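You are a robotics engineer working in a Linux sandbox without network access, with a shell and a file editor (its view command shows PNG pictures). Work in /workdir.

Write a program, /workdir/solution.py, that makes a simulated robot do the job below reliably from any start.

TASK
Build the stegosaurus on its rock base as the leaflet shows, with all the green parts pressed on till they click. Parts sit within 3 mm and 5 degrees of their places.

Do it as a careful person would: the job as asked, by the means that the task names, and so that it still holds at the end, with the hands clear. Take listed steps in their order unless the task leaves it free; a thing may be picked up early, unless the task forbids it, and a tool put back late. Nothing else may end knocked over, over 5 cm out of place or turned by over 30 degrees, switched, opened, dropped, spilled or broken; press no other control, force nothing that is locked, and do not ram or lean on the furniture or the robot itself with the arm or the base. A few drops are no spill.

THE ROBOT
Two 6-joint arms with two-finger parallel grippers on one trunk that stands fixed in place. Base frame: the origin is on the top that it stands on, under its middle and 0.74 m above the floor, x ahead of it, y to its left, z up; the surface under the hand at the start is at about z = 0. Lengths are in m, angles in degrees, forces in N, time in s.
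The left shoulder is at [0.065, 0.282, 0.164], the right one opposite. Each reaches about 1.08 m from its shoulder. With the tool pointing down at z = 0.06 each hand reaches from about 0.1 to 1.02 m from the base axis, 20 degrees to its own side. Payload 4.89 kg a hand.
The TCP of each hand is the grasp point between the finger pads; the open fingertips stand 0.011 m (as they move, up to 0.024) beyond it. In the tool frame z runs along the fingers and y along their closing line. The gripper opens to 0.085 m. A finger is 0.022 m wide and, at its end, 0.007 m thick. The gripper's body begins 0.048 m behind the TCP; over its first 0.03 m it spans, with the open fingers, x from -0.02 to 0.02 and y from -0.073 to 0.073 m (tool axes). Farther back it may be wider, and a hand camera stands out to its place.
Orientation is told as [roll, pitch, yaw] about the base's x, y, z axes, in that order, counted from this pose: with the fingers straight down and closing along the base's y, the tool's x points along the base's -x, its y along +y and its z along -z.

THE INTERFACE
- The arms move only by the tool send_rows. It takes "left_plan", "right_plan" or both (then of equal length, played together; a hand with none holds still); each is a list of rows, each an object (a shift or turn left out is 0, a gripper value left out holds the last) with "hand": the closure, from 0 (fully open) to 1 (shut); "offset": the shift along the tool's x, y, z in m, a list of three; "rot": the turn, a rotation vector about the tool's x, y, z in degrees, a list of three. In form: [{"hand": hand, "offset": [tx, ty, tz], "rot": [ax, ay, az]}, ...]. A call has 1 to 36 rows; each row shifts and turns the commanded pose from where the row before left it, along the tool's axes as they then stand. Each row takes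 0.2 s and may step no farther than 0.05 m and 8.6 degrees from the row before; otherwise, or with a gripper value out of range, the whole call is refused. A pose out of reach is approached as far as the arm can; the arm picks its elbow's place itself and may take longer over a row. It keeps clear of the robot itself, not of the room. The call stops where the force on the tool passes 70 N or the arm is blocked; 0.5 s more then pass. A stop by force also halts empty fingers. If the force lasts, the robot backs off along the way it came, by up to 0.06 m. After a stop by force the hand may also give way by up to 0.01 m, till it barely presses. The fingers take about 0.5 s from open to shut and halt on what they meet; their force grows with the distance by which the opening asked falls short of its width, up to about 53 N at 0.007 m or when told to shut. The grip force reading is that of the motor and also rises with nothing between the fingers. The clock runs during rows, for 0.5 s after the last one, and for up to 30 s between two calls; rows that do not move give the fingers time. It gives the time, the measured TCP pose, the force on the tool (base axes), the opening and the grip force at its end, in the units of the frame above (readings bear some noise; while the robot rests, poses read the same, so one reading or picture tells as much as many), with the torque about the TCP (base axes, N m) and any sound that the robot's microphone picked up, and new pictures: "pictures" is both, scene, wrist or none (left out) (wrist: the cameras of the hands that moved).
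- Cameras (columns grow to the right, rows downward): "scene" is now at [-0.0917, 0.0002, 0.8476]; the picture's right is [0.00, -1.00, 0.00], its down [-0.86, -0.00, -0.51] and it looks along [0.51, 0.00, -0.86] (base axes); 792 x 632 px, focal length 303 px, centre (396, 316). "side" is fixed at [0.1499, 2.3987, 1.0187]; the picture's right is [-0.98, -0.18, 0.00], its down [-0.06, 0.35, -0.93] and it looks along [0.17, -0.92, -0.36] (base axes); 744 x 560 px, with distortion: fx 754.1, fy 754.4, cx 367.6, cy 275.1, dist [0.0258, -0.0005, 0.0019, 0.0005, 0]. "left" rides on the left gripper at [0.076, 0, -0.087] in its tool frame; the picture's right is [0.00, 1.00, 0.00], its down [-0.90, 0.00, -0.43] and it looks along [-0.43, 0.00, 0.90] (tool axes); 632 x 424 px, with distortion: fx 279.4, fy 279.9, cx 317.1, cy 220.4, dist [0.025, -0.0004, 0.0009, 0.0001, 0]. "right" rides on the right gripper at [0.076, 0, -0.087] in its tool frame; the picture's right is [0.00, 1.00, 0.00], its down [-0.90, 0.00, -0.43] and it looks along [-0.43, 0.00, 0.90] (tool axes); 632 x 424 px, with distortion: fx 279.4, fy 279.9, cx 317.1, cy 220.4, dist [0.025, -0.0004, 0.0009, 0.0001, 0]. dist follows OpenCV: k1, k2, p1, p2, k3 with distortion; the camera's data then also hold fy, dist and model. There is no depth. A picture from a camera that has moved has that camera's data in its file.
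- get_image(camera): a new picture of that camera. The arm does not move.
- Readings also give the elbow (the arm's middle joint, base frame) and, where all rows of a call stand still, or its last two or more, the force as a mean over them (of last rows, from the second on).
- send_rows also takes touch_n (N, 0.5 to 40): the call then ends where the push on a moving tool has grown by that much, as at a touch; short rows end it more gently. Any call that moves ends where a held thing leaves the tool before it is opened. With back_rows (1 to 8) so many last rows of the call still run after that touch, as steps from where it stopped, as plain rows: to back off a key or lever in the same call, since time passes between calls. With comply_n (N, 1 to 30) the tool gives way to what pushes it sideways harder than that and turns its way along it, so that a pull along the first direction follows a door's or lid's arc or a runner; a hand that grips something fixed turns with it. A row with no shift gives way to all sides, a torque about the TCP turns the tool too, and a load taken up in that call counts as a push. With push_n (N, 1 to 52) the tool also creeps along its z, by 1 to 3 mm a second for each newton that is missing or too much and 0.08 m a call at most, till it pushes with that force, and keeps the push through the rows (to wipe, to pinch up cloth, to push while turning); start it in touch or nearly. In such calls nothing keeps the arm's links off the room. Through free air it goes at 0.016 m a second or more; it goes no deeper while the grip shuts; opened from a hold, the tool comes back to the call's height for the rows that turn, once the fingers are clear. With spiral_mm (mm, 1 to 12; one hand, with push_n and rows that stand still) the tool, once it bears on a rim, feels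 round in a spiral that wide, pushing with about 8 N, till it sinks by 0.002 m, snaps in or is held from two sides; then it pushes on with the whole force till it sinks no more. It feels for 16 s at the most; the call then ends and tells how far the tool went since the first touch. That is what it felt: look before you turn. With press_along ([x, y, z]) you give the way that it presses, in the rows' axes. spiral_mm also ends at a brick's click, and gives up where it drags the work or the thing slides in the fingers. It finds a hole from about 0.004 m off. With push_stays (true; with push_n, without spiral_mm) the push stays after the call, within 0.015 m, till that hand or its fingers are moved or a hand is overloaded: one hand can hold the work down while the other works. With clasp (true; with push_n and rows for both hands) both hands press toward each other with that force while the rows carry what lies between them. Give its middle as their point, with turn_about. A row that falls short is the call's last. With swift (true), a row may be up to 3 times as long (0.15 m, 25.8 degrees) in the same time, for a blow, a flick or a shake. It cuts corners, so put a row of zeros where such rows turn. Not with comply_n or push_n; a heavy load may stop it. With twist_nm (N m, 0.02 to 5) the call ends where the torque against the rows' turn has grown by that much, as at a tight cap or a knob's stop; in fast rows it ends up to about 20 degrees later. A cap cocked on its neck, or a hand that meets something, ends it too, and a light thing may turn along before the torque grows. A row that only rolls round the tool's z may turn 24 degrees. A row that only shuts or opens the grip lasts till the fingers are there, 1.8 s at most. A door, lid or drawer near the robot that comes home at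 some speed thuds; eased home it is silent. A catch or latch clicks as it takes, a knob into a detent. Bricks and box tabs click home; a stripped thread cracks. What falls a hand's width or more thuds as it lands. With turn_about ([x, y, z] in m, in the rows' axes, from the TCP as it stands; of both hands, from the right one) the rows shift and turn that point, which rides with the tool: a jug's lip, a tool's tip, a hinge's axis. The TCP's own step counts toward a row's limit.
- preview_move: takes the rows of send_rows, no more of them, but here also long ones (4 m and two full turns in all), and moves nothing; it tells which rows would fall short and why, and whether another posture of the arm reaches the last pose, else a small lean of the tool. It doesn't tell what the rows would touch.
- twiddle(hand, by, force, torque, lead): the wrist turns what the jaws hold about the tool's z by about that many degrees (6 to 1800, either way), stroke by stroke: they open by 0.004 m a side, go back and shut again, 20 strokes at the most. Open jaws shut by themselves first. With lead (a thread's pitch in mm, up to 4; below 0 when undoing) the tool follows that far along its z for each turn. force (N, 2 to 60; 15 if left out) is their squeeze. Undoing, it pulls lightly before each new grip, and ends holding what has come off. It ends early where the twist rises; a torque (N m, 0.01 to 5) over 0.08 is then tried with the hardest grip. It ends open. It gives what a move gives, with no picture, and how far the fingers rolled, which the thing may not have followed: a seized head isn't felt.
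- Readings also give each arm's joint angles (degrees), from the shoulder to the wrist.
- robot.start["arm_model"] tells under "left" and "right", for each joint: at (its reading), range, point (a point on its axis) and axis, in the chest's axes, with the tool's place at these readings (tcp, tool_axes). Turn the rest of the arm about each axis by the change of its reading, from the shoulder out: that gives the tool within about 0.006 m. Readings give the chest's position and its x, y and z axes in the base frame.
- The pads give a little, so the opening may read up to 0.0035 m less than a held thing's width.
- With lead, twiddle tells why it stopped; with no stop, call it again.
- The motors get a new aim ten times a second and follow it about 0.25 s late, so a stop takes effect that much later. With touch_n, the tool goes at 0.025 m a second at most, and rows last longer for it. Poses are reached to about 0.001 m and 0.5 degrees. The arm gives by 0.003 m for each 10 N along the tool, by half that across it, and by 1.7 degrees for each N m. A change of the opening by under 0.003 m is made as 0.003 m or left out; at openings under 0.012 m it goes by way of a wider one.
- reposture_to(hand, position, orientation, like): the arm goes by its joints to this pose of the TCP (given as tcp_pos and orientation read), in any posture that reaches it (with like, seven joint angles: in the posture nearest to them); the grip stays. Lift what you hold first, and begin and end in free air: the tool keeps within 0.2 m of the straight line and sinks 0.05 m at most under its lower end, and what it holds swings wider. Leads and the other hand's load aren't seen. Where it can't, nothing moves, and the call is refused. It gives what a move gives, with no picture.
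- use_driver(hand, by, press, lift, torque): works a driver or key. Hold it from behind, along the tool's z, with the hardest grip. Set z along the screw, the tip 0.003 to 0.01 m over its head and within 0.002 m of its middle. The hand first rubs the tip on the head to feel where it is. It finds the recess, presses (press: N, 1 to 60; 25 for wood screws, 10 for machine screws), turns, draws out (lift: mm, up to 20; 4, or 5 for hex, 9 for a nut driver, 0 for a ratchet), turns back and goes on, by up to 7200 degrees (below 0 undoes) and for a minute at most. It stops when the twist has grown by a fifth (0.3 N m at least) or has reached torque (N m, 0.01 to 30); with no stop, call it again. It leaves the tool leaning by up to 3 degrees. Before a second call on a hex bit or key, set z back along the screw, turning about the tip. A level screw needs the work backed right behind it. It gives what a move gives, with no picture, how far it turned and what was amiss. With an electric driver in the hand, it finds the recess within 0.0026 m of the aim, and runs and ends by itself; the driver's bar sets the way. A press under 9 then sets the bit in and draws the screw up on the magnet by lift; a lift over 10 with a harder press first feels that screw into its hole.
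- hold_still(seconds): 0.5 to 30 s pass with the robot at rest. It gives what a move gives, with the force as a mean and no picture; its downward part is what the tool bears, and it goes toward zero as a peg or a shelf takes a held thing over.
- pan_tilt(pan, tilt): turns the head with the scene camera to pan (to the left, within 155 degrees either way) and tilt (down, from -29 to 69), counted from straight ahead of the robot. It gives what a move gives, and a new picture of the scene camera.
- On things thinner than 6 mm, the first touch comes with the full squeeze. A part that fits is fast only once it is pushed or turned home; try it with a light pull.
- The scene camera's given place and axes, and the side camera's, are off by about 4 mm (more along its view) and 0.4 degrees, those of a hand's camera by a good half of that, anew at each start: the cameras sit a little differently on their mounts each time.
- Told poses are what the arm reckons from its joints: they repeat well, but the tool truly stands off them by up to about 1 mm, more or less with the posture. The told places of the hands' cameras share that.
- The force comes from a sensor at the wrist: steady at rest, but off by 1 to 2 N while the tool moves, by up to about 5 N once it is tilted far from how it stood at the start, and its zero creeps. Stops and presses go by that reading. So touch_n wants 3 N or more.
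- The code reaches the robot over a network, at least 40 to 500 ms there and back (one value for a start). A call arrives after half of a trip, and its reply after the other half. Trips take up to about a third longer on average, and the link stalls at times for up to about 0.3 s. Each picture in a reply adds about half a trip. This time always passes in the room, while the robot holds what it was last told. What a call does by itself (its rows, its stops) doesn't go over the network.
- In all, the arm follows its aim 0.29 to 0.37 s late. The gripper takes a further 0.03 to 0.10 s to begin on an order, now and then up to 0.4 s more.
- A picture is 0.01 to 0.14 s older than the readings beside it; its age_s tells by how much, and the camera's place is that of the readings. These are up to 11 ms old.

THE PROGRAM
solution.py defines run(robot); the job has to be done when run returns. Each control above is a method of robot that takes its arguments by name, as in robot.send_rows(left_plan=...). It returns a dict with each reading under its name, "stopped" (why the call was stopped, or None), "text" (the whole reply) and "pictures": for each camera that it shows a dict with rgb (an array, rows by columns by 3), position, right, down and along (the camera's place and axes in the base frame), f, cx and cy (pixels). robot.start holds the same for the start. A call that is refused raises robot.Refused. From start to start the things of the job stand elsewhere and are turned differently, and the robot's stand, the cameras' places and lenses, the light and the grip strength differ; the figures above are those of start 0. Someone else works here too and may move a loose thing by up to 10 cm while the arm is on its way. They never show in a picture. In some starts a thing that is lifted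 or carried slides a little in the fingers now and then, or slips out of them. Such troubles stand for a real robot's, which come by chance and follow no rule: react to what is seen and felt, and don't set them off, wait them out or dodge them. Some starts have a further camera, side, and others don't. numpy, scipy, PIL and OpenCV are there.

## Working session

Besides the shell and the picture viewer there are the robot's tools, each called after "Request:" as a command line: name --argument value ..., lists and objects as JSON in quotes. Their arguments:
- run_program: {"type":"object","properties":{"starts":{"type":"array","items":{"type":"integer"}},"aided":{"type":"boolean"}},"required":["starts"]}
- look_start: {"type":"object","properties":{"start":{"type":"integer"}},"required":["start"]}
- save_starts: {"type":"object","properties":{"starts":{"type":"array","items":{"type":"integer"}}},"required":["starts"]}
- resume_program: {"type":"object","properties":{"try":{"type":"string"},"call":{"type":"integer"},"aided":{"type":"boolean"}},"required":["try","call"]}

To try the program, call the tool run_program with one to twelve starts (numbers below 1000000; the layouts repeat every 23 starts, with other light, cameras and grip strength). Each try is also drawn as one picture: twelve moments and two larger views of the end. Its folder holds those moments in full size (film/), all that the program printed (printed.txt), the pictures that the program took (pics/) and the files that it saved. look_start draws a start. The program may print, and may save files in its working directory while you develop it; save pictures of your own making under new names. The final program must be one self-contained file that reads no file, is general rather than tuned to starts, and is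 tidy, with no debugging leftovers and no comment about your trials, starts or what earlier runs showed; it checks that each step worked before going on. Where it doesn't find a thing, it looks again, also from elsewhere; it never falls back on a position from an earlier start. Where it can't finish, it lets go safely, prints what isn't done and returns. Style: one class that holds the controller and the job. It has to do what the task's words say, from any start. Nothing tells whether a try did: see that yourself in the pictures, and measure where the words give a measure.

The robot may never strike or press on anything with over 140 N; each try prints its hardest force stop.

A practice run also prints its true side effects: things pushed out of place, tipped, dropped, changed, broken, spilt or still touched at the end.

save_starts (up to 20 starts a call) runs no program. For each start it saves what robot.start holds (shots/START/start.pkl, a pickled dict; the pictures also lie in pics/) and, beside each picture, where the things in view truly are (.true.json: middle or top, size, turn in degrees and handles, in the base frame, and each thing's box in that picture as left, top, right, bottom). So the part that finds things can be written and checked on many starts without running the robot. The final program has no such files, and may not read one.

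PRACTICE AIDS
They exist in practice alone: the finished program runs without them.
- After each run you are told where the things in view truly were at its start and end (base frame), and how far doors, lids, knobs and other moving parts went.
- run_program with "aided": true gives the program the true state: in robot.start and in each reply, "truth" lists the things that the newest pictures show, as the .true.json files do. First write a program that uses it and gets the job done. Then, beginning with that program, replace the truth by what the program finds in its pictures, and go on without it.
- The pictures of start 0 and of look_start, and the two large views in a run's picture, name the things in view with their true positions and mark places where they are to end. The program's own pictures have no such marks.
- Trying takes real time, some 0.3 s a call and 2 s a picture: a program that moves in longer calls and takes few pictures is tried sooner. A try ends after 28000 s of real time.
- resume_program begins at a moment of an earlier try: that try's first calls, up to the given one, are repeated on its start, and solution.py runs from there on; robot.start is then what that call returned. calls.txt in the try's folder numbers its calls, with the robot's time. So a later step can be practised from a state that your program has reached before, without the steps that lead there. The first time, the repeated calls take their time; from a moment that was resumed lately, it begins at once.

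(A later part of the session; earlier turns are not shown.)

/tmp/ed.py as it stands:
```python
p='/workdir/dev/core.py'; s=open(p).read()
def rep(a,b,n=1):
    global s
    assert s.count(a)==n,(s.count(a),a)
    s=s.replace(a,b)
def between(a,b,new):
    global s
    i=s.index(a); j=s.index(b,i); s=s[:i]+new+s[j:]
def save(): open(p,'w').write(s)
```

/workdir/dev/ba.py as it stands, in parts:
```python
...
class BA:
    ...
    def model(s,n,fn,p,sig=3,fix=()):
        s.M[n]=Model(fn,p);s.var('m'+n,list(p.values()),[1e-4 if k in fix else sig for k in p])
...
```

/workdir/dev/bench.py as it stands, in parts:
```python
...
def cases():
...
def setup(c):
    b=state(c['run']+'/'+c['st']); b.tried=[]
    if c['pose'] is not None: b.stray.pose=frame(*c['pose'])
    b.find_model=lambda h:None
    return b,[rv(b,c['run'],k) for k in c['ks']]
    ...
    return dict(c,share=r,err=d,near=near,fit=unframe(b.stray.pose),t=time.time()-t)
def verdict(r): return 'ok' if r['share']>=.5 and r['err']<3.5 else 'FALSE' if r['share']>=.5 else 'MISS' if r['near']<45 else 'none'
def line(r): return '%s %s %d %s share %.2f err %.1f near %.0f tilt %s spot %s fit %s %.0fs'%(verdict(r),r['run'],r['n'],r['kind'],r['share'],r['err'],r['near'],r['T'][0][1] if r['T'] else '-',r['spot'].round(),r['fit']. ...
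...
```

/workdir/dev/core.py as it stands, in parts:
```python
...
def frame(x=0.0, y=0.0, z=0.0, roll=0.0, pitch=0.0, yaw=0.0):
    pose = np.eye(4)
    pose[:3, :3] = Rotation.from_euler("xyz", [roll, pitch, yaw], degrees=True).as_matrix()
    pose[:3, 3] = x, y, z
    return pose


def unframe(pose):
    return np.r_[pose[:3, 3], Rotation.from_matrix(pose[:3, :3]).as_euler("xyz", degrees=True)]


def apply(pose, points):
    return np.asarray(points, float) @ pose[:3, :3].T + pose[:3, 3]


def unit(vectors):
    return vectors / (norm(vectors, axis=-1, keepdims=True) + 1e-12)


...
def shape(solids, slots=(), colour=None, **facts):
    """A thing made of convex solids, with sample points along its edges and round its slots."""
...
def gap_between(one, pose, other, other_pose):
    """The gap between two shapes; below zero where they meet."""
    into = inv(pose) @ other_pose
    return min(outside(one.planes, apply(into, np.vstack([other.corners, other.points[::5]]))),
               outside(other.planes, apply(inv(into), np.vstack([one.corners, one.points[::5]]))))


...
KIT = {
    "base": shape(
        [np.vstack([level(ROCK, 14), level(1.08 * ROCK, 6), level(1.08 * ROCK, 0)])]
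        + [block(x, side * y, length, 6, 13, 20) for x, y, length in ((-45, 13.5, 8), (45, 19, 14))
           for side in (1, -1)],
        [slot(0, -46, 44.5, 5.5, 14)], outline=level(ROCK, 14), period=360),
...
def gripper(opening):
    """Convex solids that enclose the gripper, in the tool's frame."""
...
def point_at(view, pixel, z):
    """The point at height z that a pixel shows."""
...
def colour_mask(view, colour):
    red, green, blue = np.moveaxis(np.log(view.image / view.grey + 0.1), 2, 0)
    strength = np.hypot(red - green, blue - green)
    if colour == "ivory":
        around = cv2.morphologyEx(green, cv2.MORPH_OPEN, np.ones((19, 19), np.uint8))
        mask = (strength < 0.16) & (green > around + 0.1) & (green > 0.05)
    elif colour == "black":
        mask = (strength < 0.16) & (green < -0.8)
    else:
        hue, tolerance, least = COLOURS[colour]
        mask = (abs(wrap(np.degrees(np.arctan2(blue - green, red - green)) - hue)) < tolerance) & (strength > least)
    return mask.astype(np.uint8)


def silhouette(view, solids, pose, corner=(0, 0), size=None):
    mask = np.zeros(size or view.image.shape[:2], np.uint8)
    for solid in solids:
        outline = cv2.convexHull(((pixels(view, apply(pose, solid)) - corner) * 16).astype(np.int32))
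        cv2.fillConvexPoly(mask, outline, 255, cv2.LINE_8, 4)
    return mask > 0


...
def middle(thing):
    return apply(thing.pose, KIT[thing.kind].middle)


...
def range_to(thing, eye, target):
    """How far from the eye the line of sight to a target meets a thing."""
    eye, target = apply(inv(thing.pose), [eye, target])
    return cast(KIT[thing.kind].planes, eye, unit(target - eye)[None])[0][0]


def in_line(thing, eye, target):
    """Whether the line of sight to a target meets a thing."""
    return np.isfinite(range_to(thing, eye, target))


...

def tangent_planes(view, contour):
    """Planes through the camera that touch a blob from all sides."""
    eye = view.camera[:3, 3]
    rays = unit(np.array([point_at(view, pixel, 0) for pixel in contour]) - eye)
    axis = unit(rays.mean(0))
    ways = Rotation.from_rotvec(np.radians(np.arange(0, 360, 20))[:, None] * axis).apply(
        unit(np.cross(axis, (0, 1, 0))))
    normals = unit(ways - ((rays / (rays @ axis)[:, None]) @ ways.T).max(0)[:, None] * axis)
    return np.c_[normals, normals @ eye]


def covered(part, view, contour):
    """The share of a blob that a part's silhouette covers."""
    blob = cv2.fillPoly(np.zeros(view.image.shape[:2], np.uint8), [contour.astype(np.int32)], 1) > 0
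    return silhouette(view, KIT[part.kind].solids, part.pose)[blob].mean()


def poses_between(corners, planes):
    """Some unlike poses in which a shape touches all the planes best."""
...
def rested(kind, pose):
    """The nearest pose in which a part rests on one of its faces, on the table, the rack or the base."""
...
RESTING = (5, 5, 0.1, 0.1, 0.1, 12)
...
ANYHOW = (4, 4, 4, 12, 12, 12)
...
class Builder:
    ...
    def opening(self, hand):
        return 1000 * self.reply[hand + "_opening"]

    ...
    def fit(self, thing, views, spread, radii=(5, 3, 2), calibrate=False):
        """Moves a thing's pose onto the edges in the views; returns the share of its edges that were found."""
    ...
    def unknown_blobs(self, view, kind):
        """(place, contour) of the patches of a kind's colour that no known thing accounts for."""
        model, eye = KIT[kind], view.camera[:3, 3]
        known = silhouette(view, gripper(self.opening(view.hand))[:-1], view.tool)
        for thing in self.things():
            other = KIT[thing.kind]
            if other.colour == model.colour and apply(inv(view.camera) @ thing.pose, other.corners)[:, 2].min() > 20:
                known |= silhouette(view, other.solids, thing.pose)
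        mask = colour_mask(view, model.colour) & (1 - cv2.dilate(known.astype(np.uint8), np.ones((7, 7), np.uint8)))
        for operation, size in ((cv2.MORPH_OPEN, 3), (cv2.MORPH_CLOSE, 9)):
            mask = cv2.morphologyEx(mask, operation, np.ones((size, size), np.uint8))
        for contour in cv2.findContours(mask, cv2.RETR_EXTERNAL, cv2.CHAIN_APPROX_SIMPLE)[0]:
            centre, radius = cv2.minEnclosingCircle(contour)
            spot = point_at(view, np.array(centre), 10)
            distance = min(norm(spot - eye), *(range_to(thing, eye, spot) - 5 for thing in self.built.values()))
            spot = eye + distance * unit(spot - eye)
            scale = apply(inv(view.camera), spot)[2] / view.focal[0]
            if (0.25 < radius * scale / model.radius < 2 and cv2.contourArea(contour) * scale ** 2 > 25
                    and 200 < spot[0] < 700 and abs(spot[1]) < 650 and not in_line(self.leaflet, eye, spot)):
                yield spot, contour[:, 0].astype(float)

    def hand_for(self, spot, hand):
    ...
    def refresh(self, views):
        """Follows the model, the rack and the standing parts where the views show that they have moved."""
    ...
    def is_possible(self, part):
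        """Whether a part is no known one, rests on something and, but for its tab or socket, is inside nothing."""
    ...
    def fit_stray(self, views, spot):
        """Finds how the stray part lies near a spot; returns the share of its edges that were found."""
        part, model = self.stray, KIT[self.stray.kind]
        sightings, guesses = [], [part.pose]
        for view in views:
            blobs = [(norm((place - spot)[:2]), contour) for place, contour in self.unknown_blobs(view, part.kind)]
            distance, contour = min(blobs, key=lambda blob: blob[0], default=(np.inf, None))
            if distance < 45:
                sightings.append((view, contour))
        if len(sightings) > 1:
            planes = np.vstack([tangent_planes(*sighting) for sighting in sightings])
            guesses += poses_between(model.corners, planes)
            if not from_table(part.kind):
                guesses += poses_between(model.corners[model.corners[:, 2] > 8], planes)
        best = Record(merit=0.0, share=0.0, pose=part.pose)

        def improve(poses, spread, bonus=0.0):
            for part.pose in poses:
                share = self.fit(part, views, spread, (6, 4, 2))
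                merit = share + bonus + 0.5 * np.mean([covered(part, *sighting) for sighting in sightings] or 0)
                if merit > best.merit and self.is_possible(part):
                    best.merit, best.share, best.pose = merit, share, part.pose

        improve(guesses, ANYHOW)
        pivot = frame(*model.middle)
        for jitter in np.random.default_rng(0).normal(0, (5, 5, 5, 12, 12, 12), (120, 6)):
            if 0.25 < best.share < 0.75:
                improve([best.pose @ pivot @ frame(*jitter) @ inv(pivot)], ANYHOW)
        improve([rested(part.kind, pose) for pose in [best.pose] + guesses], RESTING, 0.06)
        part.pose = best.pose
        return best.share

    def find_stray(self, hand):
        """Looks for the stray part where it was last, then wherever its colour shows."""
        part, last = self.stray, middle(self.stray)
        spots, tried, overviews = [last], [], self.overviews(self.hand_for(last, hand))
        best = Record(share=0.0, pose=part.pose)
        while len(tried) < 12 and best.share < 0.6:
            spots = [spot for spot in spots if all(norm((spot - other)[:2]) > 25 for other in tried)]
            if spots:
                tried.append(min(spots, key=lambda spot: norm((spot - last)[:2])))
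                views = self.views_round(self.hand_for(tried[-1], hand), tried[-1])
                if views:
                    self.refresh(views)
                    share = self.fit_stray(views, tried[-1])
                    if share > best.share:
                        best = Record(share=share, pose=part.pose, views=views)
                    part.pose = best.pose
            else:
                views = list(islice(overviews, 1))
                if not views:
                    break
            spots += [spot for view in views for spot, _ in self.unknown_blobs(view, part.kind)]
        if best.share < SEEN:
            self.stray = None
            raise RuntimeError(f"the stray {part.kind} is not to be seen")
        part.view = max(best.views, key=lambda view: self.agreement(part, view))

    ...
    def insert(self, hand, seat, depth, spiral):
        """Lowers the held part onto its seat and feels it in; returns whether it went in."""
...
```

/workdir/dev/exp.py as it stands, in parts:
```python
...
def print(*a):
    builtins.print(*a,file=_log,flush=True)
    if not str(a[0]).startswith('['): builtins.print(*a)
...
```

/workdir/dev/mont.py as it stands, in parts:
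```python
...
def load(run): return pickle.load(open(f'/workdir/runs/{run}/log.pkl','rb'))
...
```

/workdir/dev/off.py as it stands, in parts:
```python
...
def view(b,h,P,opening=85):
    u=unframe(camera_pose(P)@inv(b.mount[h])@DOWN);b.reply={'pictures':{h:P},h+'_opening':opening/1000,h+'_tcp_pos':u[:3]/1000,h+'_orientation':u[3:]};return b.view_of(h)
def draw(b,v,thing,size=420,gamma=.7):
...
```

```bash
cd /workdir && cat > /tmp/e2.py <<'E'
exec(open('/tmp/ed.py').read())
rep('''        mask = (strength < 0.16) & (green > around + 0.1) & (green > 0.05)
''','''        warm = (cv2.blur(red - green, (3, 3)) > 0.008) & (cv2.blur(red - blue, (3, 3)) > 0.014)
        mask = warm & (strength < 0.16) & (green > around + 0.1) & (green > 0.05)
''')
rep('''            distance = min(norm(spot - eye), *(range_to(thing, eye, spot) - 5 for thing in self.built.values()))
            spot = eye + distance * unit(spot - eye)
            scale = apply(inv(view.camera), spot)[2] / view.focal[0]
            if (0.25 < radius * scale / model.radius < 2 and cv2.contourArea(contour) * scale ** 2 > 25
                    and 200 < spot[0] < 700 and abs(spot[1]) < 650 and not in_line(self.leaflet, eye, spot)):
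                yield spot, contour[:, 0].astype(float)
''','''            ranges = [range_to(thing, eye, spot) - 5 for thing in (self.leaflet, *self.built.values())]
            spot = eye + min(norm(spot - eye), *ranges) * unit(spot - eye)
            scale = apply(inv(view.camera), spot)[2] / view.focal[0]
            if (0.25 < radius * scale / model.radius < 2.5 and cv2.contourArea(contour) * scale ** 2 > 25
                    and 200 < spot[0] < 700 and abs(spot[1]) < 650
                    and (np.isinf(ranges[0]) or spot[2] < 10 + 0.4 * model.radius)):
                yield Record(view=view, spot=spot, contour=contour[:, 0].astype(float))
''')
rep('''"""(place, contour) of the patches of a kind's colour that no known thing accounts for."""''','''"""The patches of a kind's colour that no known thing accounts for."""''')
rep('''def tangent_planes(view, contour):
    """Planes through the camera that touch a blob from all sides."""
    eye = view.camera[:3, 3]
    rays = unit(np.array([point_at(view, pixel, 0) for pixel in contour]) - eye)
''','''def meeting_point(blobs):
    """Where the lines of sight to some blobs come closest, and by how much they miss that point."""
    eyes = np.array([blob.view.camera[:3, 3] for blob in blobs])
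    rays = unit(np.array([blob.spot for blob in blobs]) - eyes)
    across = np.eye(3) - rays[:, :, None] * rays[:, None]
    point = np.linalg.solve(across.sum(0), (across @ eyes[..., None]).sum(0))[:, 0]
    return point, norm(across @ (point - eyes)[..., None], axis=1).max()


def same_thing(groups, spot, radius):
    """Blobs, at most one from each group, that best show one thing near a spot."""
    options = [(-np.inf, [])]
    for chosen in product(*[[None, *group] for group in groups]):
        blobs = list(filter(None, chosen))
        if len(blobs) > 1:
            point, miss = meeting_point(blobs)
            distance = norm((point - spot)[:2])
            if miss < 4 + 0.3 * radius and -8 < point[2] < 140 and distance < 90:
                options.append((40 * len(blobs) - distance - 2 * miss, blobs))
    return max(options, key=lambda option: option[0])[1]


def tangent_planes(blob):
    """Planes through the camera that touch a blob from all sides."""
    eye = blob.view.camera[:3, 3]
    rays = unit(np.array([point_at(blob.view, pixel, 0) for pixel in blob.contour]) - eye)
''')
rep('''def covered(part, view, contour):
    """The share of a blob that a part's silhouette covers."""
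    blob = cv2.fillPoly(np.zeros(view.image.shape[:2], np.uint8), [contour.astype(np.int32)], 1) > 0
    return silhouette(view, KIT[part.kind].solids, part.pose)[blob].mean()
''','''def covered(part, blob):
    """The share of a blob that a part's silhouette covers."""
    inside = cv2.fillPoly(np.zeros(blob.view.image.shape[:2], np.uint8), [blob.contour.astype(np.int32)], 1) > 0
    return silhouette(blob.view, KIT[part.kind].solids, part.pose)[inside].mean()
''')
between('''        sightings, guesses = [], [part.pose]''','''            guesses += poses_between(model.corners, planes)''','''        blobs = same_thing([list(self.unknown_blobs(view, part.kind)) for view in views], spot, model.radius)
        guesses = [part.pose] if norm((middle(part) - spot)[:2]) < 45 else []
        if blobs:
            planes = np.vstack([tangent_planes(blob) for blob in blobs])
''')
rep('''                merit = share + bonus + 0.5 * np.mean([covered(part, *sighting) for sighting in sightings] or 0)
                if merit > best.merit and self.is_possible(part):
''','''                cover = np.mean([covered(part, blob) for blob in blobs] or 0)
                merit = share + bonus + 0.5 * cover
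                if merit > best.merit and (cover > 0.4 or share > 0.7) and self.is_possible(part):
''')
rep('''        improve([rested(part.kind, pose) for pose in [best.pose] + guesses], RESTING, 0.06)
''','''        improve([rested(part.kind, pose) for pose in [best.pose] * (best.merit > 0) + guesses], RESTING, 0.06)
''')
rep('''            spots += [spot for view in views for spot, _ in self.unknown_blobs(view, part.kind)]''','''            spots += [blob.spot for view in views for blob in self.unknown_blobs(view, part.kind)]''')
save()
E
python3 /tmp/e2.py; sed -i "s/def verdict(r): return 'ok' if r\['share'\]>=.5 and r\['err'\]<3.5 else/def verdict(r): return 'ok' if r['share']>=.5 and (r['err']<3.5 or r['err']==999 and r['share']>.74) else/" dev/bench.py
cat >> dev/bench.py <<'E'
    if os.path.exists('/tmp/bench_a.pkl'):
        A={(r['run'],r['n']):r for r in pickle.load(open('/tmp/bench_a.pkl','rb'))}
        for r in R:
            a=A.get((r['run'],r['n']))
            if a and (verdict(a)=='ok')!=(verdict(r)=='ok'): print('was',verdict(a),'%.2f'%a['share'],'now',re.sub(' +',' ',line(r)))
E
time python3 dev/bench.py b | grep -v "033_start30.*thick\|035_start41 3"
```

```text
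multiprocessing.pool.RemoteTraceback: 
"""
Traceback (most recent call last):
  File "/workdir/dev/bench.py", line 45, in one
    b,v=setup(c); t=time.time(); b.refresh(v); r=b.fit_stray(v,c['spot'])
                                                 ~~~~~~~~~~~^^^^^^^^^^^^^
  File "/workdir/dev/core.py", line 1354, in fit_stray
    improve([rested(part.kind, pose) for pose in [best.pose] * (best.merit > 0) + guesses], RESTING, 0.06)
                                                 ~~~~~~~~~~~~^~~~~~~~~~~~~~~~~~
TypeError: can't multiply sequence by non-int of type 'numpy.bool'
"""

The above exception was the direct cause of the following exception:

Traceback (most recent call last):
  File "/workdir/dev/bench.py", line 53, in <module>
    R=Pool(2).map(one,C,1); pickle.dump(R,open('/tmp/bench_%s.pkl'%sys.argv[1],'wb'))
TypeError: can't multiply sequence by non-int of type 'numpy.bool'

real	5m17.314s
user	10m21.672s
sys	0m5.580s
```

```bash
cd /workdir && cat > /tmp/e2.py <<'E'
exec(open('/tmp/ed.py').read())
rep('''[best.pose] * (best.merit > 0) + guesses]''','''([best.pose] if best.merit else []) + guesses]''')
save()
E
python3 /tmp/e2.py; time python3 dev/bench.py b | grep -v "033_start30.*thick\|035_start41 3"
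```

```text
FALSE 033_start30 68 plaque share 0.70 err 7.6 near 65 tilt 0 spot [575. 164. 83.] fit [597. 228. -1. -12. 0. 114.] 4s
FALSE 033_start30 129 plaque share 0.51 err 10.9 near 7 tilt 22 spot [587. 216. 10.] fit [591. 222. 0. -0. -0. -67.] 2s
MISS 033_start41 628 belly share 0.00 err 198.8 near 27 tilt 0 spot [ 480. -286. 10.] fit [ 412. -143. 73. 0. -0. 110.] 0s
FALSE 033_start41 1026 orange plate share 0.87 err 1742.0 near 1472 tilt 90 spot [452. -37. 184.] fit [431. -87. 99. 0. 1. -68.] 2s
FALSE 033_start43 153 plaque share 0.58 err 4.5 near 8 tilt 90 spot [539. 108. 10.] fit [536. 113. 2. -90. -0. 162.] 2s
MISS 033_start43 160 plaque share 0.00 err 106.3 near 33 tilt 90 spot [566. 117. 10.] fit [ 495. 152. 96. -179. -76. -43.] 2s
MISS 033_start43 167 plaque share 0.00 err 106.3 near 42 tilt 90 spot [540. 142. 10.] fit [ 495. 152. 96. -179. -76. -43.] 2s
MISS 033_start45 382 belly share 0.15 err 80.0 near 25 tilt 167 spot [298. -31. 10.] fit [ 354. -10. 88. -143. -41. -171.] 4s
MISS 035_start12 260 belly share 0.00 err 148.5 near 24 tilt 0 spot [ 535. -304. 10.] fit [ 519. -199. 72. 0. 0. 97.] 0s
MISS 035_start19 1233 spike share 0.45 err 0.8 near 8 tilt 115 spot [575. 415. 14.] fit [ 554. 408. 13. -177. -90. -0.] 5s
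MISS 035_start19 1247 spike share 0.42 err 1.3 near 30 tilt 0 spot [521. 380. 10.] fit [555. 409. 13. 165. -90. 15.] 5s
MISS 035_start21 381 belly share 0.33 err 6.6 near 10 tilt 44 spot [297. -81. 10.] fit [ 292. -94. 44. -180. -0. 81.] 17s
MISS 035_start21 402 belly share 0.39 err 3.5 near 40 tilt 44 spot [315. -55. 10.] fit [286. -90. 20. 43. 0. 84.] 17s
MISS 035_start21 424 belly share 0.34 err 5.2 near 19 tilt 44 spot [ 304. -109. 10.] fit [ 294. -94. 44. -180. 0. 83.] 17s
FALSE 035_start30 80 plaque share 0.64 err 4.0 near 28 tilt 90 spot [560. 119. 10.] fit [ 571. 144. 2. -90. -0. -139.] 2s
MISS 035_start30 515 belly share 0.00 err 115.5 near 8 tilt 0 spot [ 545. -377. 10.] fit [ 522. -298. 73. 0. -0. 85.] 0s
MISS 035_start41 162 thick leg share 0.24 err 4.7 near 40 tilt 0 spot [514. -17. 34.] fit [476. 10. 56. -9. 12. -76.] 2s
MISS 035_start41 169 thick leg share 0.26 err 7.4 near 35 tilt 0 spot [462. -24. 18.] fit [ 484. -5. 93. -166. 32. -78.] 8s
MISS 035_start41 183 thick leg share 0.00 err 56.4 near 26 tilt 0 spot [480. 6. 62.] fit [406. -15. 71. -0. -0. 106.] 3s
MISS 035_start43 375 belly share 0.00 err 198.5 near 8 tilt 0 spot [ 524. -268. 10.] fit [546. -92. 72. 0. -0. 56.] 0s
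MISS 035_start6 76 plaque share 0.00 err 126.6 near 14 tilt 90 spot [577. -39. 10.] fit [500. -2. 71. 0. -0. 81.] 1s
Counter({'ok': 215, 'none': 140, 'MISS': 29, 'FALSE': 5}) time 813
was none 0.03 now ok 033_start30 75 plaque share 0.84 err 1.2 near 64 tilt 0 spot [536. 197. 10.] fit [594. 226. 5. 1. -0. -67.] 2s
was none 0.00 now ok 033_start30 122 plaque share 0.79 err 0.7 near 59 tilt 22 spot [537. 198. 10.] fit [596. 222. 12. 20. -9. -70.] 2s
was none 0.11 now ok 033_start30 136 plaque share 0.74 err 0.4 near 66 tilt 22 spot [553. 169. 10.] fit [595. 222. 12. 20. -9. -69.] 5s
was none 0.00 now ok 033_start41 335 plaque share 0.85 err 1.3 near 49 tilt 0 spot [486. 12. 83.] fit [469. 59. -0. -0. 0. -90.] 2s
was none 0.03 now ok 033_start41 369 plaque share 0.81 err 1.3 near 78 tilt 0 spot [433. -86. 82.] fit [505. -57. -0. 0. -0. 112.] 5s
was ok 0.77 now MISS 033_start41 628 belly share 0.00 err 198.8 near 27 tilt 0 spot [ 480. -286. 10.] fit [ 412. -143. 73. 0. -0. 110.] 0s
was ok 0.81 now MISS 033_start43 160 plaque share 0.00 err 106.3 near 33 tilt 90 spot [566. 117. 10.] fit [ 495. 152. 96. -179. -76. -43.] 2s
was none 0.23 now ok 033_start43 897 neck share 0.76 err 0.8 near 55 tilt 126 spot [ 404. -186. 138.] fit [ 394. -202. 20. 126. -5. 48.] 2s
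was none 0.09 now ok 033_start43 1130 head share 0.83 err 999.0 near 999 tilt - spot [ 514. -169. 12.] fit [ 466. -135. 11. 89. 3. 109.] 2s
was none 0.13 now ok 033_start45 136 thin leg share 0.73 err 0.9 near 81 tilt 0 spot [517. -50. 92.] fit [440. -72. 14. 0. -0. 106.] 8s
was ok 0.72 now MISS 033_start45 382 belly share 0.15 err 80.0 near 25 tilt 167 spot [298. -31. 10.] fit [ 354. -10. 88. -143. -41. -171.] 4s
was none 0.17 now ok 033_start45 503 neck share 0.82 err 1.6 near 76 tilt 0 spot [ 445. -134. 138.] fit [ 422. -170. -0. -0. -0. 82.] 2s
was none 0.00 now ok 033_start45 901 yellow plate share 0.87 err 0.7 near 83 tilt 16 spot [548. 170. 170.] fit [559. 258. 7. 6. 15. -72.] 2s
was ok 0.83 now MISS 035_start12 260 belly share 0.00 err 148.5 near 24 tilt 0 spot [ 535. -304. 10.] fit [ 519. -199. 72. 0. 0. 97.] 0s
was none 0.00 now ok 035_start12 987 spike share 0.78 err 1.8 near 63 tilt 90 spot [439. 57. 10.] fit [487. 65. 3. -1. -90. 156.] 2s
was none 0.11 now ok 035_start19 913 spike share 0.81 err 1.0 near 48 tilt 90 spot [587. 369. 10.] fit [561. 404. 14. 97. 89. 136.] 2s
was none 0.10 now ok 035_start19 1182 spike share 0.79 err 1.6 near 81 tilt 90 spot [613. 344. 10.] fit [561. 405. 14. -86. -88. -56.] 2s
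was MISS 0.31 now ok 035_start19 1240 spike share 0.84 err 1.1 near 21 tilt 0 spot [470. 382. 10.] fit [492. 380. 5. -1. 1. 112.] 5s
was none 0.25 now ok 035_start30 191 plaque share 0.80 err 1.7 near 49 tilt 90 spot [462. -43. 40.] fit [521. -56. 1. -90. -0. 83.] 2s
was none 0.10 now ok 035_start30 374 thick leg share 0.79 err 0.7 near 63 tilt 90 spot [487. -4. 92.] fit [536. -23. 10. 90. 0. -0.] 2s
was ok 0.81 now MISS 035_start30 515 belly share 0.00 err 115.5 near 8 tilt 0 spot [ 545. -377. 10.] fit [ 522. -298. 73. 0. -0. 85.] 0s
was none 0.00 now ok 035_start30 1133 spike share 0.81 err 1.1 near 84 tilt 179 spot [400. 142. 83.] fit [ 319. 163. 36. -180. -0. 70.] 2s
was none 0.00 now ok 035_start37 256 thin leg share 0.79 err 0.8 near 71 tilt 0 spot [ 567. -141. 94.] fit [ 616. -192. -0. 0. -0. -123.] 2s
was none 0.00 now ok 035_start37 488 neck share 0.82 err 999.0 near 999 tilt - spot [ 380. -240. 62.] fit [ 380. -141. -0. 0. -0. 86.] 2s
was none 0.07 now ok 035_start37 700 orange plate share 0.88 err 1.2 near 81 tilt 14 spot [532. 206. 184.] fit [528. 292. 6. 0. 14. -96.] 2s
was MISS 0.13 now ok 035_start41 190 thick leg share 0.60 err 0.9 near 28 tilt 0 spot [435. 8. 18.] fit [458. -9. 14. 0. 0. 114.] 3s
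was none 0.14 now ok 035_start41 197 thick leg share 0.83 err 1.1 near 70 tilt 0 spot [457. 64. 10.] fit [431. -1. 14. -0. 0. 127.] 3s
was none 0.09 now ok 035_start43 110 thin leg share 0.83 err 0.6 near 73 tilt 0 spot [464. -94. 93.] fit [ 525. -135. 14. 0. 0. -123.] 8s
was MISS 0.00 now ok 035_start43 368 belly share 0.84 err 0.9 near 41 tilt 0 spot [ 509. -239. 10.] fit [ 527. -276. 0. -0. 0. 102.] 3s
was ok 0.79 now MISS 035_start43 375 belly share 0.00 err 198.5 near 8 tilt 0 spot [ 524. -268. 10.] fit [546. -92. 72. 0. -0. 56.] 0s
was none 0.15 now ok 035_start43 670 red plate share 0.90 err 1.7 near 54 tilt 90 spot [551. 209. 91.] fit [473. 197. 1. 90. -0. 99.] 1s
was MISS 0.00 now ok 035_start43 741 red plate share 0.91 err 0.8 near 42 tilt 1 spot [439. 180. 95.] fit [469. 150. -0. 0. 0. -89.] 2s
was none 0.00 now ok 035_start43 773 red plate share 0.85 err 0.8 near 59 tilt 90 spot [441. 120. 56.] fit [ 457. 155. 2. 90. 0. -163.] 2s
was none 0.00 now ok 035_start43 1236 pink plate share 0.83 err 0.4 near 72 tilt 90 spot [546. 48. 151.] fit [535. 132. 2. 83. 17. -16.] 2s
was none 0.00 now ok 035_start43 1307 pink plate share 0.74 err 0.6 near 49 tilt 90 spot [380. 120. 40.] fit [406. 149. 2. 90. 0. 89.] 2s
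was none 0.10 now ok 035_start43 1480 spike share 0.73 err 0.7 near 88 tilt 90 spot [567. 176. 10.] fit [ 599. 276. 14. -60. 88. -147.] 5s
was none 0.07 now ok 035_start43 1536 spike share 0.71 err 0.9 near 55 tilt 90 spot [557. 222. 10.] fit [599. 275. 14. 15. -89. 78.] 5s
was ok 0.76 now MISS 035_start6 76 plaque share 0.00 err 126.6 near 14 tilt 90 spot [577. -39. 10.] fit [500. -2. 71. 0. -0. 81.] 1s
real	6m50.511s
user	13m25.803s
sys	0m6.552s
```

```bash
cd /workdir && cat > /tmp/t9.py <<'E'
import sys; sys.path.insert(0,'/workdir/dev')
from bench import *
C=pickle.load(open('/tmp/cases.pkl','rb'))
rows=[]
for key in sys.argv[1:]:
    run,n=key.split(':'); c=[c for c in C if c['run']==run and c['n']==int(n)][0]
    b,V=setup(c); b.refresh(V); G=[list(b.unknown_blobs(v,c['kind'])) for v in V]; ims=[]
    print(key,c['kind'],c['T'][:1],[[g.spot.round() for g in q] for q in G])
    for ch in product(*[[None,*g] for g in G]):
        bl=list(filter(None,ch))
        if len(bl)>1: print('   ',len(bl),meeting_point(bl))
    for v,g in zip(V,G):
        im=np.clip(v.image[...,::-1],0,255).astype(np.uint8).copy()
        for q in g: cv2.polylines(im,[q.contour.astype(np.int32)],1,(0,0,255),2)
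        ims.append(cv2.resize(im,None,fx=.7,fy=.7,interpolation=cv2.INTER_AREA))
    rows.append(np.hstack(ims))
cv2.imwrite('/tmp/m.png',np.vstack(rows))
E
python3 /tmp/t9.py 035_start30:515 033_start45:382 035_start6:76 033_start43:160 | cut -c1-220
```

```text
035_start30:515 belly [(array([ 551., -383.,   16.]), 0)] [[array([ 554., -370.,   10.])], [array([ 542., -388.,   10.])], [array([ 557., -394.,   10.])]]
    2 (array([ 551.38, -387.31,  -17.82]), np.float64(1.246993438095473))
    2 (array([ 552.76, -385.14,  -26.9 ]), np.float64(3.7751963689727566))
    2 (array([ 556.45, -384.99,  -30.88]), np.float64(0.07623547366807017))
    3 (array([ 553.36, -385.21,  -25.04]), np.float64(4.110353541230018))
033_start45:382 belly [(array([311., -53.,  16.]), 167)] [[array([317., -42.,  10.]), array([270.,  44.,  44.])], [array([489., -11.,  26.]), array([300., -60.,  10.])], [array([311., -65.,  10.]), array([ 258., -161.,  
    2 (array([338.61, -59.28, 119.03]), np.float64(20.729694721619733))
    2 (array([325.86, -74.08, 143.95]), np.float64(33.885259218671955))
    2 (array([306.16, -61.26,  -9.45]), np.float64(1.339711762799732))
    2 (array([287.17, -93.75,  97.32]), np.float64(39.20990203638124))
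    2 (array([311.47, -58.6 , -14.84]), np.float64(7.643728508488589))
    2 (array([314.22, -67.82,  92.93]), np.float64(59.54004966540127))
    2 (array([323.51, -18.17, 112.96]), np.float64(26.195288381380333))
    3 (array([330.25, -40.71,  95.56]), np.float64(39.96083544555844))
    3 (array([323.82, -48.67, 126.09]), np.float64(63.22653469927378))
    2 (array([316.89, -61.58, -32.53]), np.float64(2.476803177009768))
    3 (array([310.61, -59.38, -17.57]), np.float64(8.301098607765484))
    3 (array([298.59, -71.64,  69.07]), np.float64(66.6343568383077))
    2 (array([  76.15,   39.91, -756.3 ]), np.float64(23.380684368516327))
    2 (array([391.67,   5.78, 310.16]), np.float64(61.51171570340316))
    2 (array([303.87,   0.21, 140.41]), np.float64(44.505366478057766))
    3 (array([319.5 , -25.26, 123.15]), np.float64(74.3471258307431))
    3 (array([320.52, -32.12, 155.79]), np.float64(78.73671629072982))
    2 (array([277.5 ,  -7.5 ,  74.48]), np.float64(51.275159706519275))
    3 (array([289.95, -26.72,  11.35]), np.float64(75.49285260853202))
    3 (array([294.19, -41.92, 127.64]), np.float64(85.97460304258038))
035_start6:76 plaque [(array([591., -39.,   3.]), 90)] [[array([517., 202.,  10.]), array([608., 205.,  10.]), array([573., 143.,  10.])], [array([590., -38.,  10.]), array([579., 142.,  10.])], [array([ 399., -203.,   1
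    2 (array([545.41, -36.8 , 125.69]), np.float64(15.54673240035489))
    2 (array([561.86, -43.31, 121.99]), np.float64(28.74918675094784))
    2 (array([595.16, -39.58,   0.31]), np.float64(0.03930650920247324))
    2 (array([543.35, -12.47, 151.26]), np.float64(34.0882804847167))
    2 (array([557.95,  -9.44, 155.13]), np.float64(44.39123876518497))
    2 (array([572.55,  19.63, 124.64]), np.float64(45.49240780673835))
    2 (array([565.84, -35.89, 141.74]), np.float64(0.7757709144806286))
    2 (array([577.07, -50.78, 144.64]), np.float64(10.503664523525053))
    2 (array([586.09,  -4.67, 121.57]), np.float64(27.167605088666885))
    2 (array([549.18, -19.41, 125.28]), np.float64(13.750263842528367))
    3 (array([553.39, -30.65, 132.29]), np.float64(20.603598502428575))
    3 (array([562.76, -36.21, 132.93]), np.float64(30.570352565106795))
    3 (array([572.56, -13.68, 108.14]), np.float64(38.996363482644824))
    2 (array([545.29,  71.25,  85.2 ]), np.float64(2.744356358728745))
    3 (array([550.3 , -11.53, 142.55]), np.float64(40.82311480137046))
    3 (array([558.62, -14.46, 145.78]), np.float64(48.41195784534747))
    3 (array([566.55,  16.27, 119.74]), np.float64(49.662595700612286))
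    2 (array([582.15, -29.16, 144.72]), np.float64(7.809336246938444))
    2 (array([588.95, -42.55, 145.59]), np.float64(1.8178461164540145))
    2 (array([602.09,   0.52, 120.64]), np.float64(11.182529806726714))
    2 (array([565.66, -21.76, 121.85]), np.float64(26.404895444157578))
    3 (array([563.72, -30.41, 133.01]), np.float64(29.753195271727304))
    3 (array([571.74, -35.53, 132.6 ]), np.float64(37.71344536240282))
    3 (array([584.06, -12.81, 105.03]), np.float64(38.62693663240346))
    2 (array([586.93, 130.48,  38.07]), np.float64(19.20917845164504))
    3 (array([561.91,  -9.63, 143.68]), np.float64(48.82095139506917))
    3 (array([568.94, -11.6 , 145.7 ]), np.float64(55.62583043120431))
    3 (array([579.53,  19.38, 117.72]), np.float64(52.031038137092374))
    2 (array([573.45, -36.89, 138.68]), np.float64(7.073228177397189))
    2 (array([582.65, -50.94, 140.79]), np.float64(3.825905425937101))
    2 (array([594.42,  -4.46, 108.14]), np.float64(16.817832632683395))
    2 (array([561.67, -21.13, 111.42]), np.float64(18.804965693830724))
    3 (array([559.61, -32.4 , 127.69]), np.float64(24.336598081948186))
    3 (array([568.33, -37.9 , 127.7 ]), np.float64(33.45170002956145))
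    3 (array([580.39, -14.58,  94.62]), np.float64(31.19501779365641))
    2 (array([574.33, 133.47,  17.92]), np.float64(1.2872252758166796))
    3 (array([556.63, -13.14, 139.74]), np.float64(47.258699824631115))
    3 (array([564.26, -16.12, 142.48]), np.float64(54.46807293985281))
    3 (array([574.41,  17.39, 109.69]), np.float64(49.47354689028108))
033_start43:160 plaque [(array([537., 100.,   3.]), 90)] [[array([526., 357.,  10.]), array([612., 358.,  10.]), array([648., 133.,  10.]), array([535.,  97.,  10.])], [array([647., 138.,  10.]), array([540., 142.,  10.]
    2 (array([548.47, 130.63, 136.35]), np.float64(12.732580016606857))
    2 (array([562.17, 125.91, 134.15]), np.float64(22.12020419777545))
    2 (array([575.67, 139.08,  93.79]), np.float64(1.037673766390761))
    2 (array([609.32, 129.92, 111.63]), np.float64(38.84525695746654))
    2 (array([524.86, 124.24, 126.37]), np.float64(22.452302067565657))
    2 (array([538.94, 120.18, 129.88]), np.float64(35.65086420308305))
    2 (array([542.55, 128.21,  30.45]), np.float64(15.59013792572576))
    2 (array([560.4 , 154.77, 166.36]), np.float64(58.99579510842984))
    2 (array([554.65, 121.12, 142.13]), np.float64(0.27894726458479313))
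    2 (array([563.18, 106.24, 145.31]), np.float64(8.557036876714472))
    2 (array([567.69, 147.25, 120.43]), np.float64(17.862665034499823))
    2 (array([590.88, 133.2 , 148.76]), np.float64(38.7486815840451))
    2 (array([549.59, 142.16, 128.02]), np.float64(3.0705680234636614))
    3 (array([550.79, 131.35, 136.28]), np.float64(13.246685625668682))
    3 (array([558.32, 126.18, 136.94]), np.float64(23.535499538615674))
    3 (array([564.25, 144.36, 115.75]), np.float64(19.17409509875717))
    3 (array([578.85, 139.33, 135.72]), np.float64(53.29082732400224))
    2 (array([532.06, 146.94, 120.55]), np.float64(19.795229321008552))
    3 (array([537.18, 130.16, 132.79]), np.float64(29.61234976933762))
    3 (array([544.96, 124.94, 135.6 ]), np.float64(39.272535520490216))
    3 (array([548.32, 145.45, 106.08]), np.float64(31.704749486177484))
    3 (array([562.14, 143.24, 142.66]), np.float64(65.96690699757423))
    2 (array([570.5 , 126.64, 145.19]), np.float64(7.616519740293362))
    2 (array([575.19, 113.28, 146.56]), np.float64(0.6253370336646343))
    2 (array([584.26, 150.37, 124.29]), np.float64(4.197099321942862))
    2 (array([603.4 , 137.97, 144.4 ]), np.float64(27.4116075850787))
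    2 (array([569.87, 143.68, 119.78]), np.float64(13.246561690124599))
    3 (array([562.32, 132.62, 135.78]), np.float64(19.347835587907497))
    3 (array([568.54, 127.98, 135.71]), np.float64(25.610377440897615))
    3 (array([576.41, 145.47, 113.96]), np.float64(14.957574443810051))
    3 (array([591.07, 139.82, 129.77]), np.float64(44.95501323980143))
    2 (array([546.23, 141.64, 123.23]), np.float64(33.58557556123649))
    3 (array([546.6 , 129.3 , 135.21]), np.float64(38.98530586145859))
    3 (array([553.19, 124.58, 136.89]), np.float64(47.00736802186487))
    3 (array([559.06, 144.69, 108.6 ]), np.float64(42.63002531298952))
    3 (array([571.74, 142.12, 139.7 ]), np.float64(62.290635420873706))
    2 (array([568.39,  92.48, 135.17]), np.float64(30.474012421740895))
    2 (array([574.73,  79.76, 132.73]), np.float64(17.250664358529992))
    2 (array([592.49, 115.14,  85.36]), np.float64(28.178891932085538))
    2 (array([629.81,  92.11, 100.65]), np.float64(22.64713056722408))
    2 (array([651.86, 137.42,   3.13]), np.float64(0.7124828282886516))
    3 (array([568.2 , 112.02, 124.8 ]), np.float64(44.61094968075942))
    3 (array([575.51, 106.51, 121.61]), np.float64(38.57964584730968))
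    3 (array([592.4 , 124.27,  79.63]), np.float64(34.60621182681213))
    3 (array([620.67, 111.88,  86.48]), np.float64(42.17430645917439))
    2 (array([574.36, 121.94,  60.04]), np.float64(49.91362042478731))
    3 (array([549.09, 108.42, 126.04]), np.float64(55.45006216921536))
    3 (array([556.34, 102.92, 124.81]), np.float64(58.73848205620388))
    3 (array([569.61, 122.96,  66.63]), np.float64(53.18796286896135))
    3 (array([587.6 , 114.78, 108.92]), np.float64(75.41250652974658))
    2 (array([535.83,  79.9 , 111.33]), np.float64(19.755356206343837))
    2 (array([549.34,  66.37, 115.94]), np.float64(3.188588219922413))
    2 (array([533.55, 101.25,  -4.02]), np.float64(1.3559041158264993))
    2 (array([599.07,  83.66, 123.32]), np.float64(50.18028191228988))
    2 (array([557.83, 107.35,  93.17]), np.float64(35.60714672425832))
    3 (array([546.53, 104.86, 120.01]), np.float64(39.682247678175905))
    3 (array([555.31,  98.6 , 119.52]), np.float64(42.111420961070394))
    3 (array([563.12, 116.18,  74.71]), np.float64(41.649070552578294))
    3 (array([588.07, 107.14, 110.2 ]), np.float64(56.59021297736754))
    2 (array([538.21, 126.52, -33.21]), np.float64(18.8687354750986))
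    3 (array([530.27, 103.21, 104.55]), np.float64(41.127947687763736))
    3 (array([539.8 ,  96.79, 107.96]), np.float64(51.06195254506434))
    3 (array([537.8 , 115.76,   3.96]), np.float64(25.98998541616705))
    3 (array([568.28, 110.34, 114.05]), np.float64(73.5190574403238))
```

View /tmp/m.png

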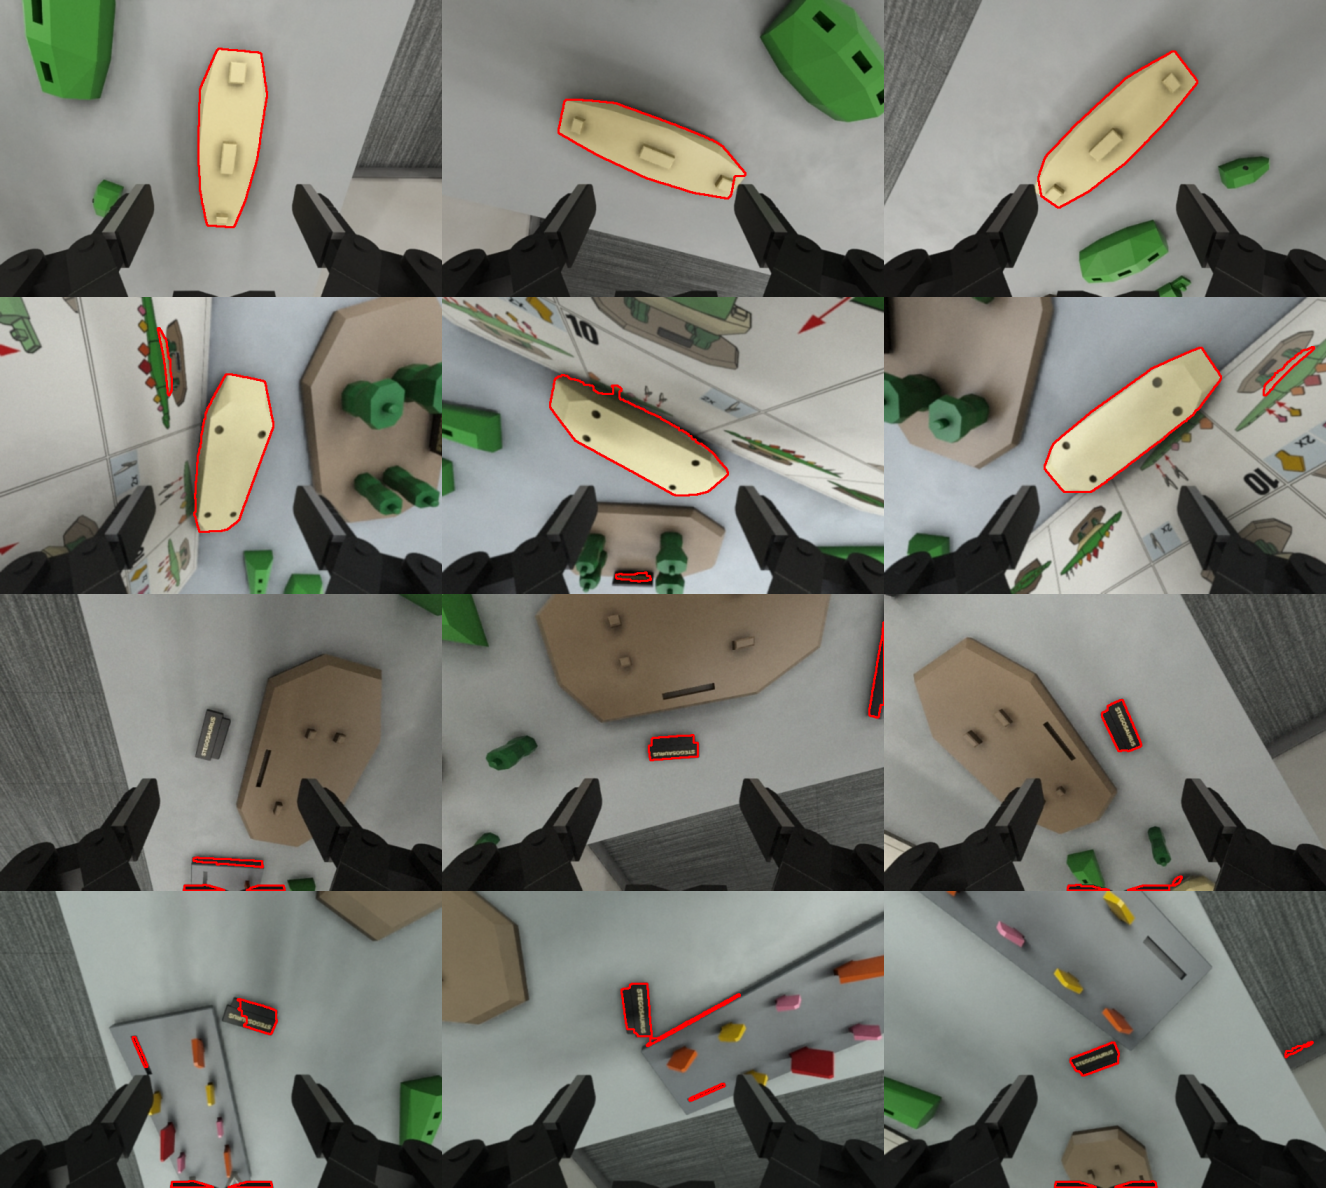

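```bash
cd /workdir && cat > /tmp/e2.py <<'E'
exec(open('/tmp/ed.py').read())
rep('''        known = silhouette(view, gripper(self.opening(view.hand))[:-1], view.tool)
''','''        known = silhouette(view, gripper(self.opening(view.hand))[:-1], view.tool)
        known[-40:] = True  # the gripper's body
''')
rep('''            if miss < 4 + 0.3 * radius and -8 < point[2] < 140 and distance < 90:
                options.append((40 * len(blobs) - distance - 2 * miss, blobs))
''','''            size = np.mean([blob.size * norm(point - blob.view.camera[:3, 3]) for blob in blobs]) / radius
            if miss < 4 + 0.3 * radius and -0.5 * radius < point[2] < 140 and distance < 90 and size > 0.3:
                options.append((30 * len(blobs) + 40 * min(size, 0.8) - distance - 2 * miss, blobs))
''')
rep('''yield Record(view=view, spot=spot, contour=contour[:, 0].astype(float))''','''yield Record(view=view, spot=spot, size=radius * scale / norm(spot - eye), contour=contour[:, 0] * 1.0)''')
save()
E
python3 /tmp/e2.py; time python3 dev/bench.py b "belly|plaque" | grep -v "033_start30.*thick\|035_start41 3\|was none"
```

```text
FALSE 033_start30 68 plaque share 0.70 err 7.6 near 65 tilt 0 spot [575. 164. 83.] fit [597. 228. -1. -12. 0. 114.] 3s
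FALSE 033_start30 129 plaque share 0.51 err 10.9 near 7 tilt 22 spot [587. 216. 10.] fit [591. 222. 0. -0. -0. -67.] 1s
FALSE 033_start43 153 plaque share 0.58 err 4.5 near 8 tilt 90 spot [539. 108. 10.] fit [536. 113. 2. -90. -0. 162.] 1s
MISS 033_start43 167 plaque share 0.00 err 106.3 near 42 tilt 90 spot [540. 142. 10.] fit [ 495. 152. 96. -179. -76. -43.] 2s
MISS 035_start21 381 belly share 0.33 err 6.6 near 10 tilt 44 spot [297. -81. 10.] fit [ 292. -94. 44. -180. -0. 81.] 14s
MISS 035_start21 402 belly share 0.39 err 3.5 near 40 tilt 44 spot [315. -55. 10.] fit [286. -90. 20. 43. 0. 84.] 14s
MISS 035_start21 424 belly share 0.34 err 5.2 near 19 tilt 44 spot [ 304. -109. 10.] fit [ 294. -94. 44. -180. 0. 83.] 14s
FALSE 035_start30 80 plaque share 0.64 err 4.0 near 28 tilt 90 spot [560. 119. 10.] fit [ 571. 144. 2. -90. -0. -139.] 2s
Counter({'ok': 33, 'none': 22, 'FALSE': 4, 'MISS': 4}) time 210
was MISS 0.00 now ok 035_start43 368 belly share 0.84 err 0.9 near 41 tilt 0 spot [ 509. -239. 10.] fit [ 527. -276. 0. -0. 0. 102.] 3s
real	1m46.098s
user	3m28.939s
sys	0m0.620s
```

```bash
cd /workdir && cat > /tmp/t10.py <<'E'
import sys; sys.path.insert(0,'/workdir/dev')
from bench import *
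C=pickle.load(open('/tmp/cases.pkl','rb'))
c=[c for c in C if c['run']=='035_start21' and c['n']==381][0]
b,V=setup(c); b.refresh(V); p=b.stray
p.pose=frame(298,-91,28,44,0,86)@frame(z=-15)
print(b.fit(p,V,ANYHOW,(6,4,2)),unframe(p.pose),middle(p),b.is_possible(p),apply(p.pose,KIT['belly'].corners)[:,2].min(),gap_between(KIT['belly'],p.pose,KIT['leaflet'],b.leaflet.pose),unframe(b.leaflet.pose))
cv2.imwrite('/tmp/m.png',np.hstack([draw(b,v,p,500) for v in V]))
blobs=same_thing([list(b.unknown_blobs(v,'belly')) for v in V],c['spot'],KIT['belly'].radius); print(len(blobs))
for g in poses_between(KIT['belly'].corners,np.vstack([tangent_planes(q) for q in blobs])): print(unframe(g))
E
python3 /tmp/t10.py
```

```text
0.7758606491722613 [287.45 -89.97  17.6   43.86  -2.03  85.67] [297.78 -91.14  28.41] True 0.3352622910351357 -0.9294363583692289 [298.   -2.    0.    0.    0.   85.5]
3
[286.31 -89.8   18.04 -35.78   0.24 -96.43]
[289.32 -90.33  15.52 -19.4    0.88 -97.29]
[283.74 -90.22  20.41  47.7    0.65  83.14]
[290.65 -91.46  14.95  11.88  -0.92  83.25]
[303.71 -94.67  47.59 145.79   3.26 -98.47]
[283.14 -89.87  21.13 -52.44   1.98 -97.17]
[ 300.84  -94.56   49.18 -154.7    -1.74   81.62]
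[286.21 -94.32  49.91 157.46  -3.76  81.79]
[ 284.5   -93.23   48.65 -151.31    4.43  -97.69]
[287.44 -91.3   16.82  28.04  -1.12  84.39]
[ 309.74  -94.25   41.45 -118.73   -1.58   83.74]
[296.87 -93.21  49.89 170.08   2.92 -95.89]
[302.13 -91.29  19.08 -40.19   4.61  83.42]
[305.37 -91.81  21.8   57.67  -1.64 -99.11]
[ 278.78  -90.27   43.39 -125.81    1.61  -95.8 ]
[279.16 -88.48  26.79 -78.54  -0.42 -95.01]
```

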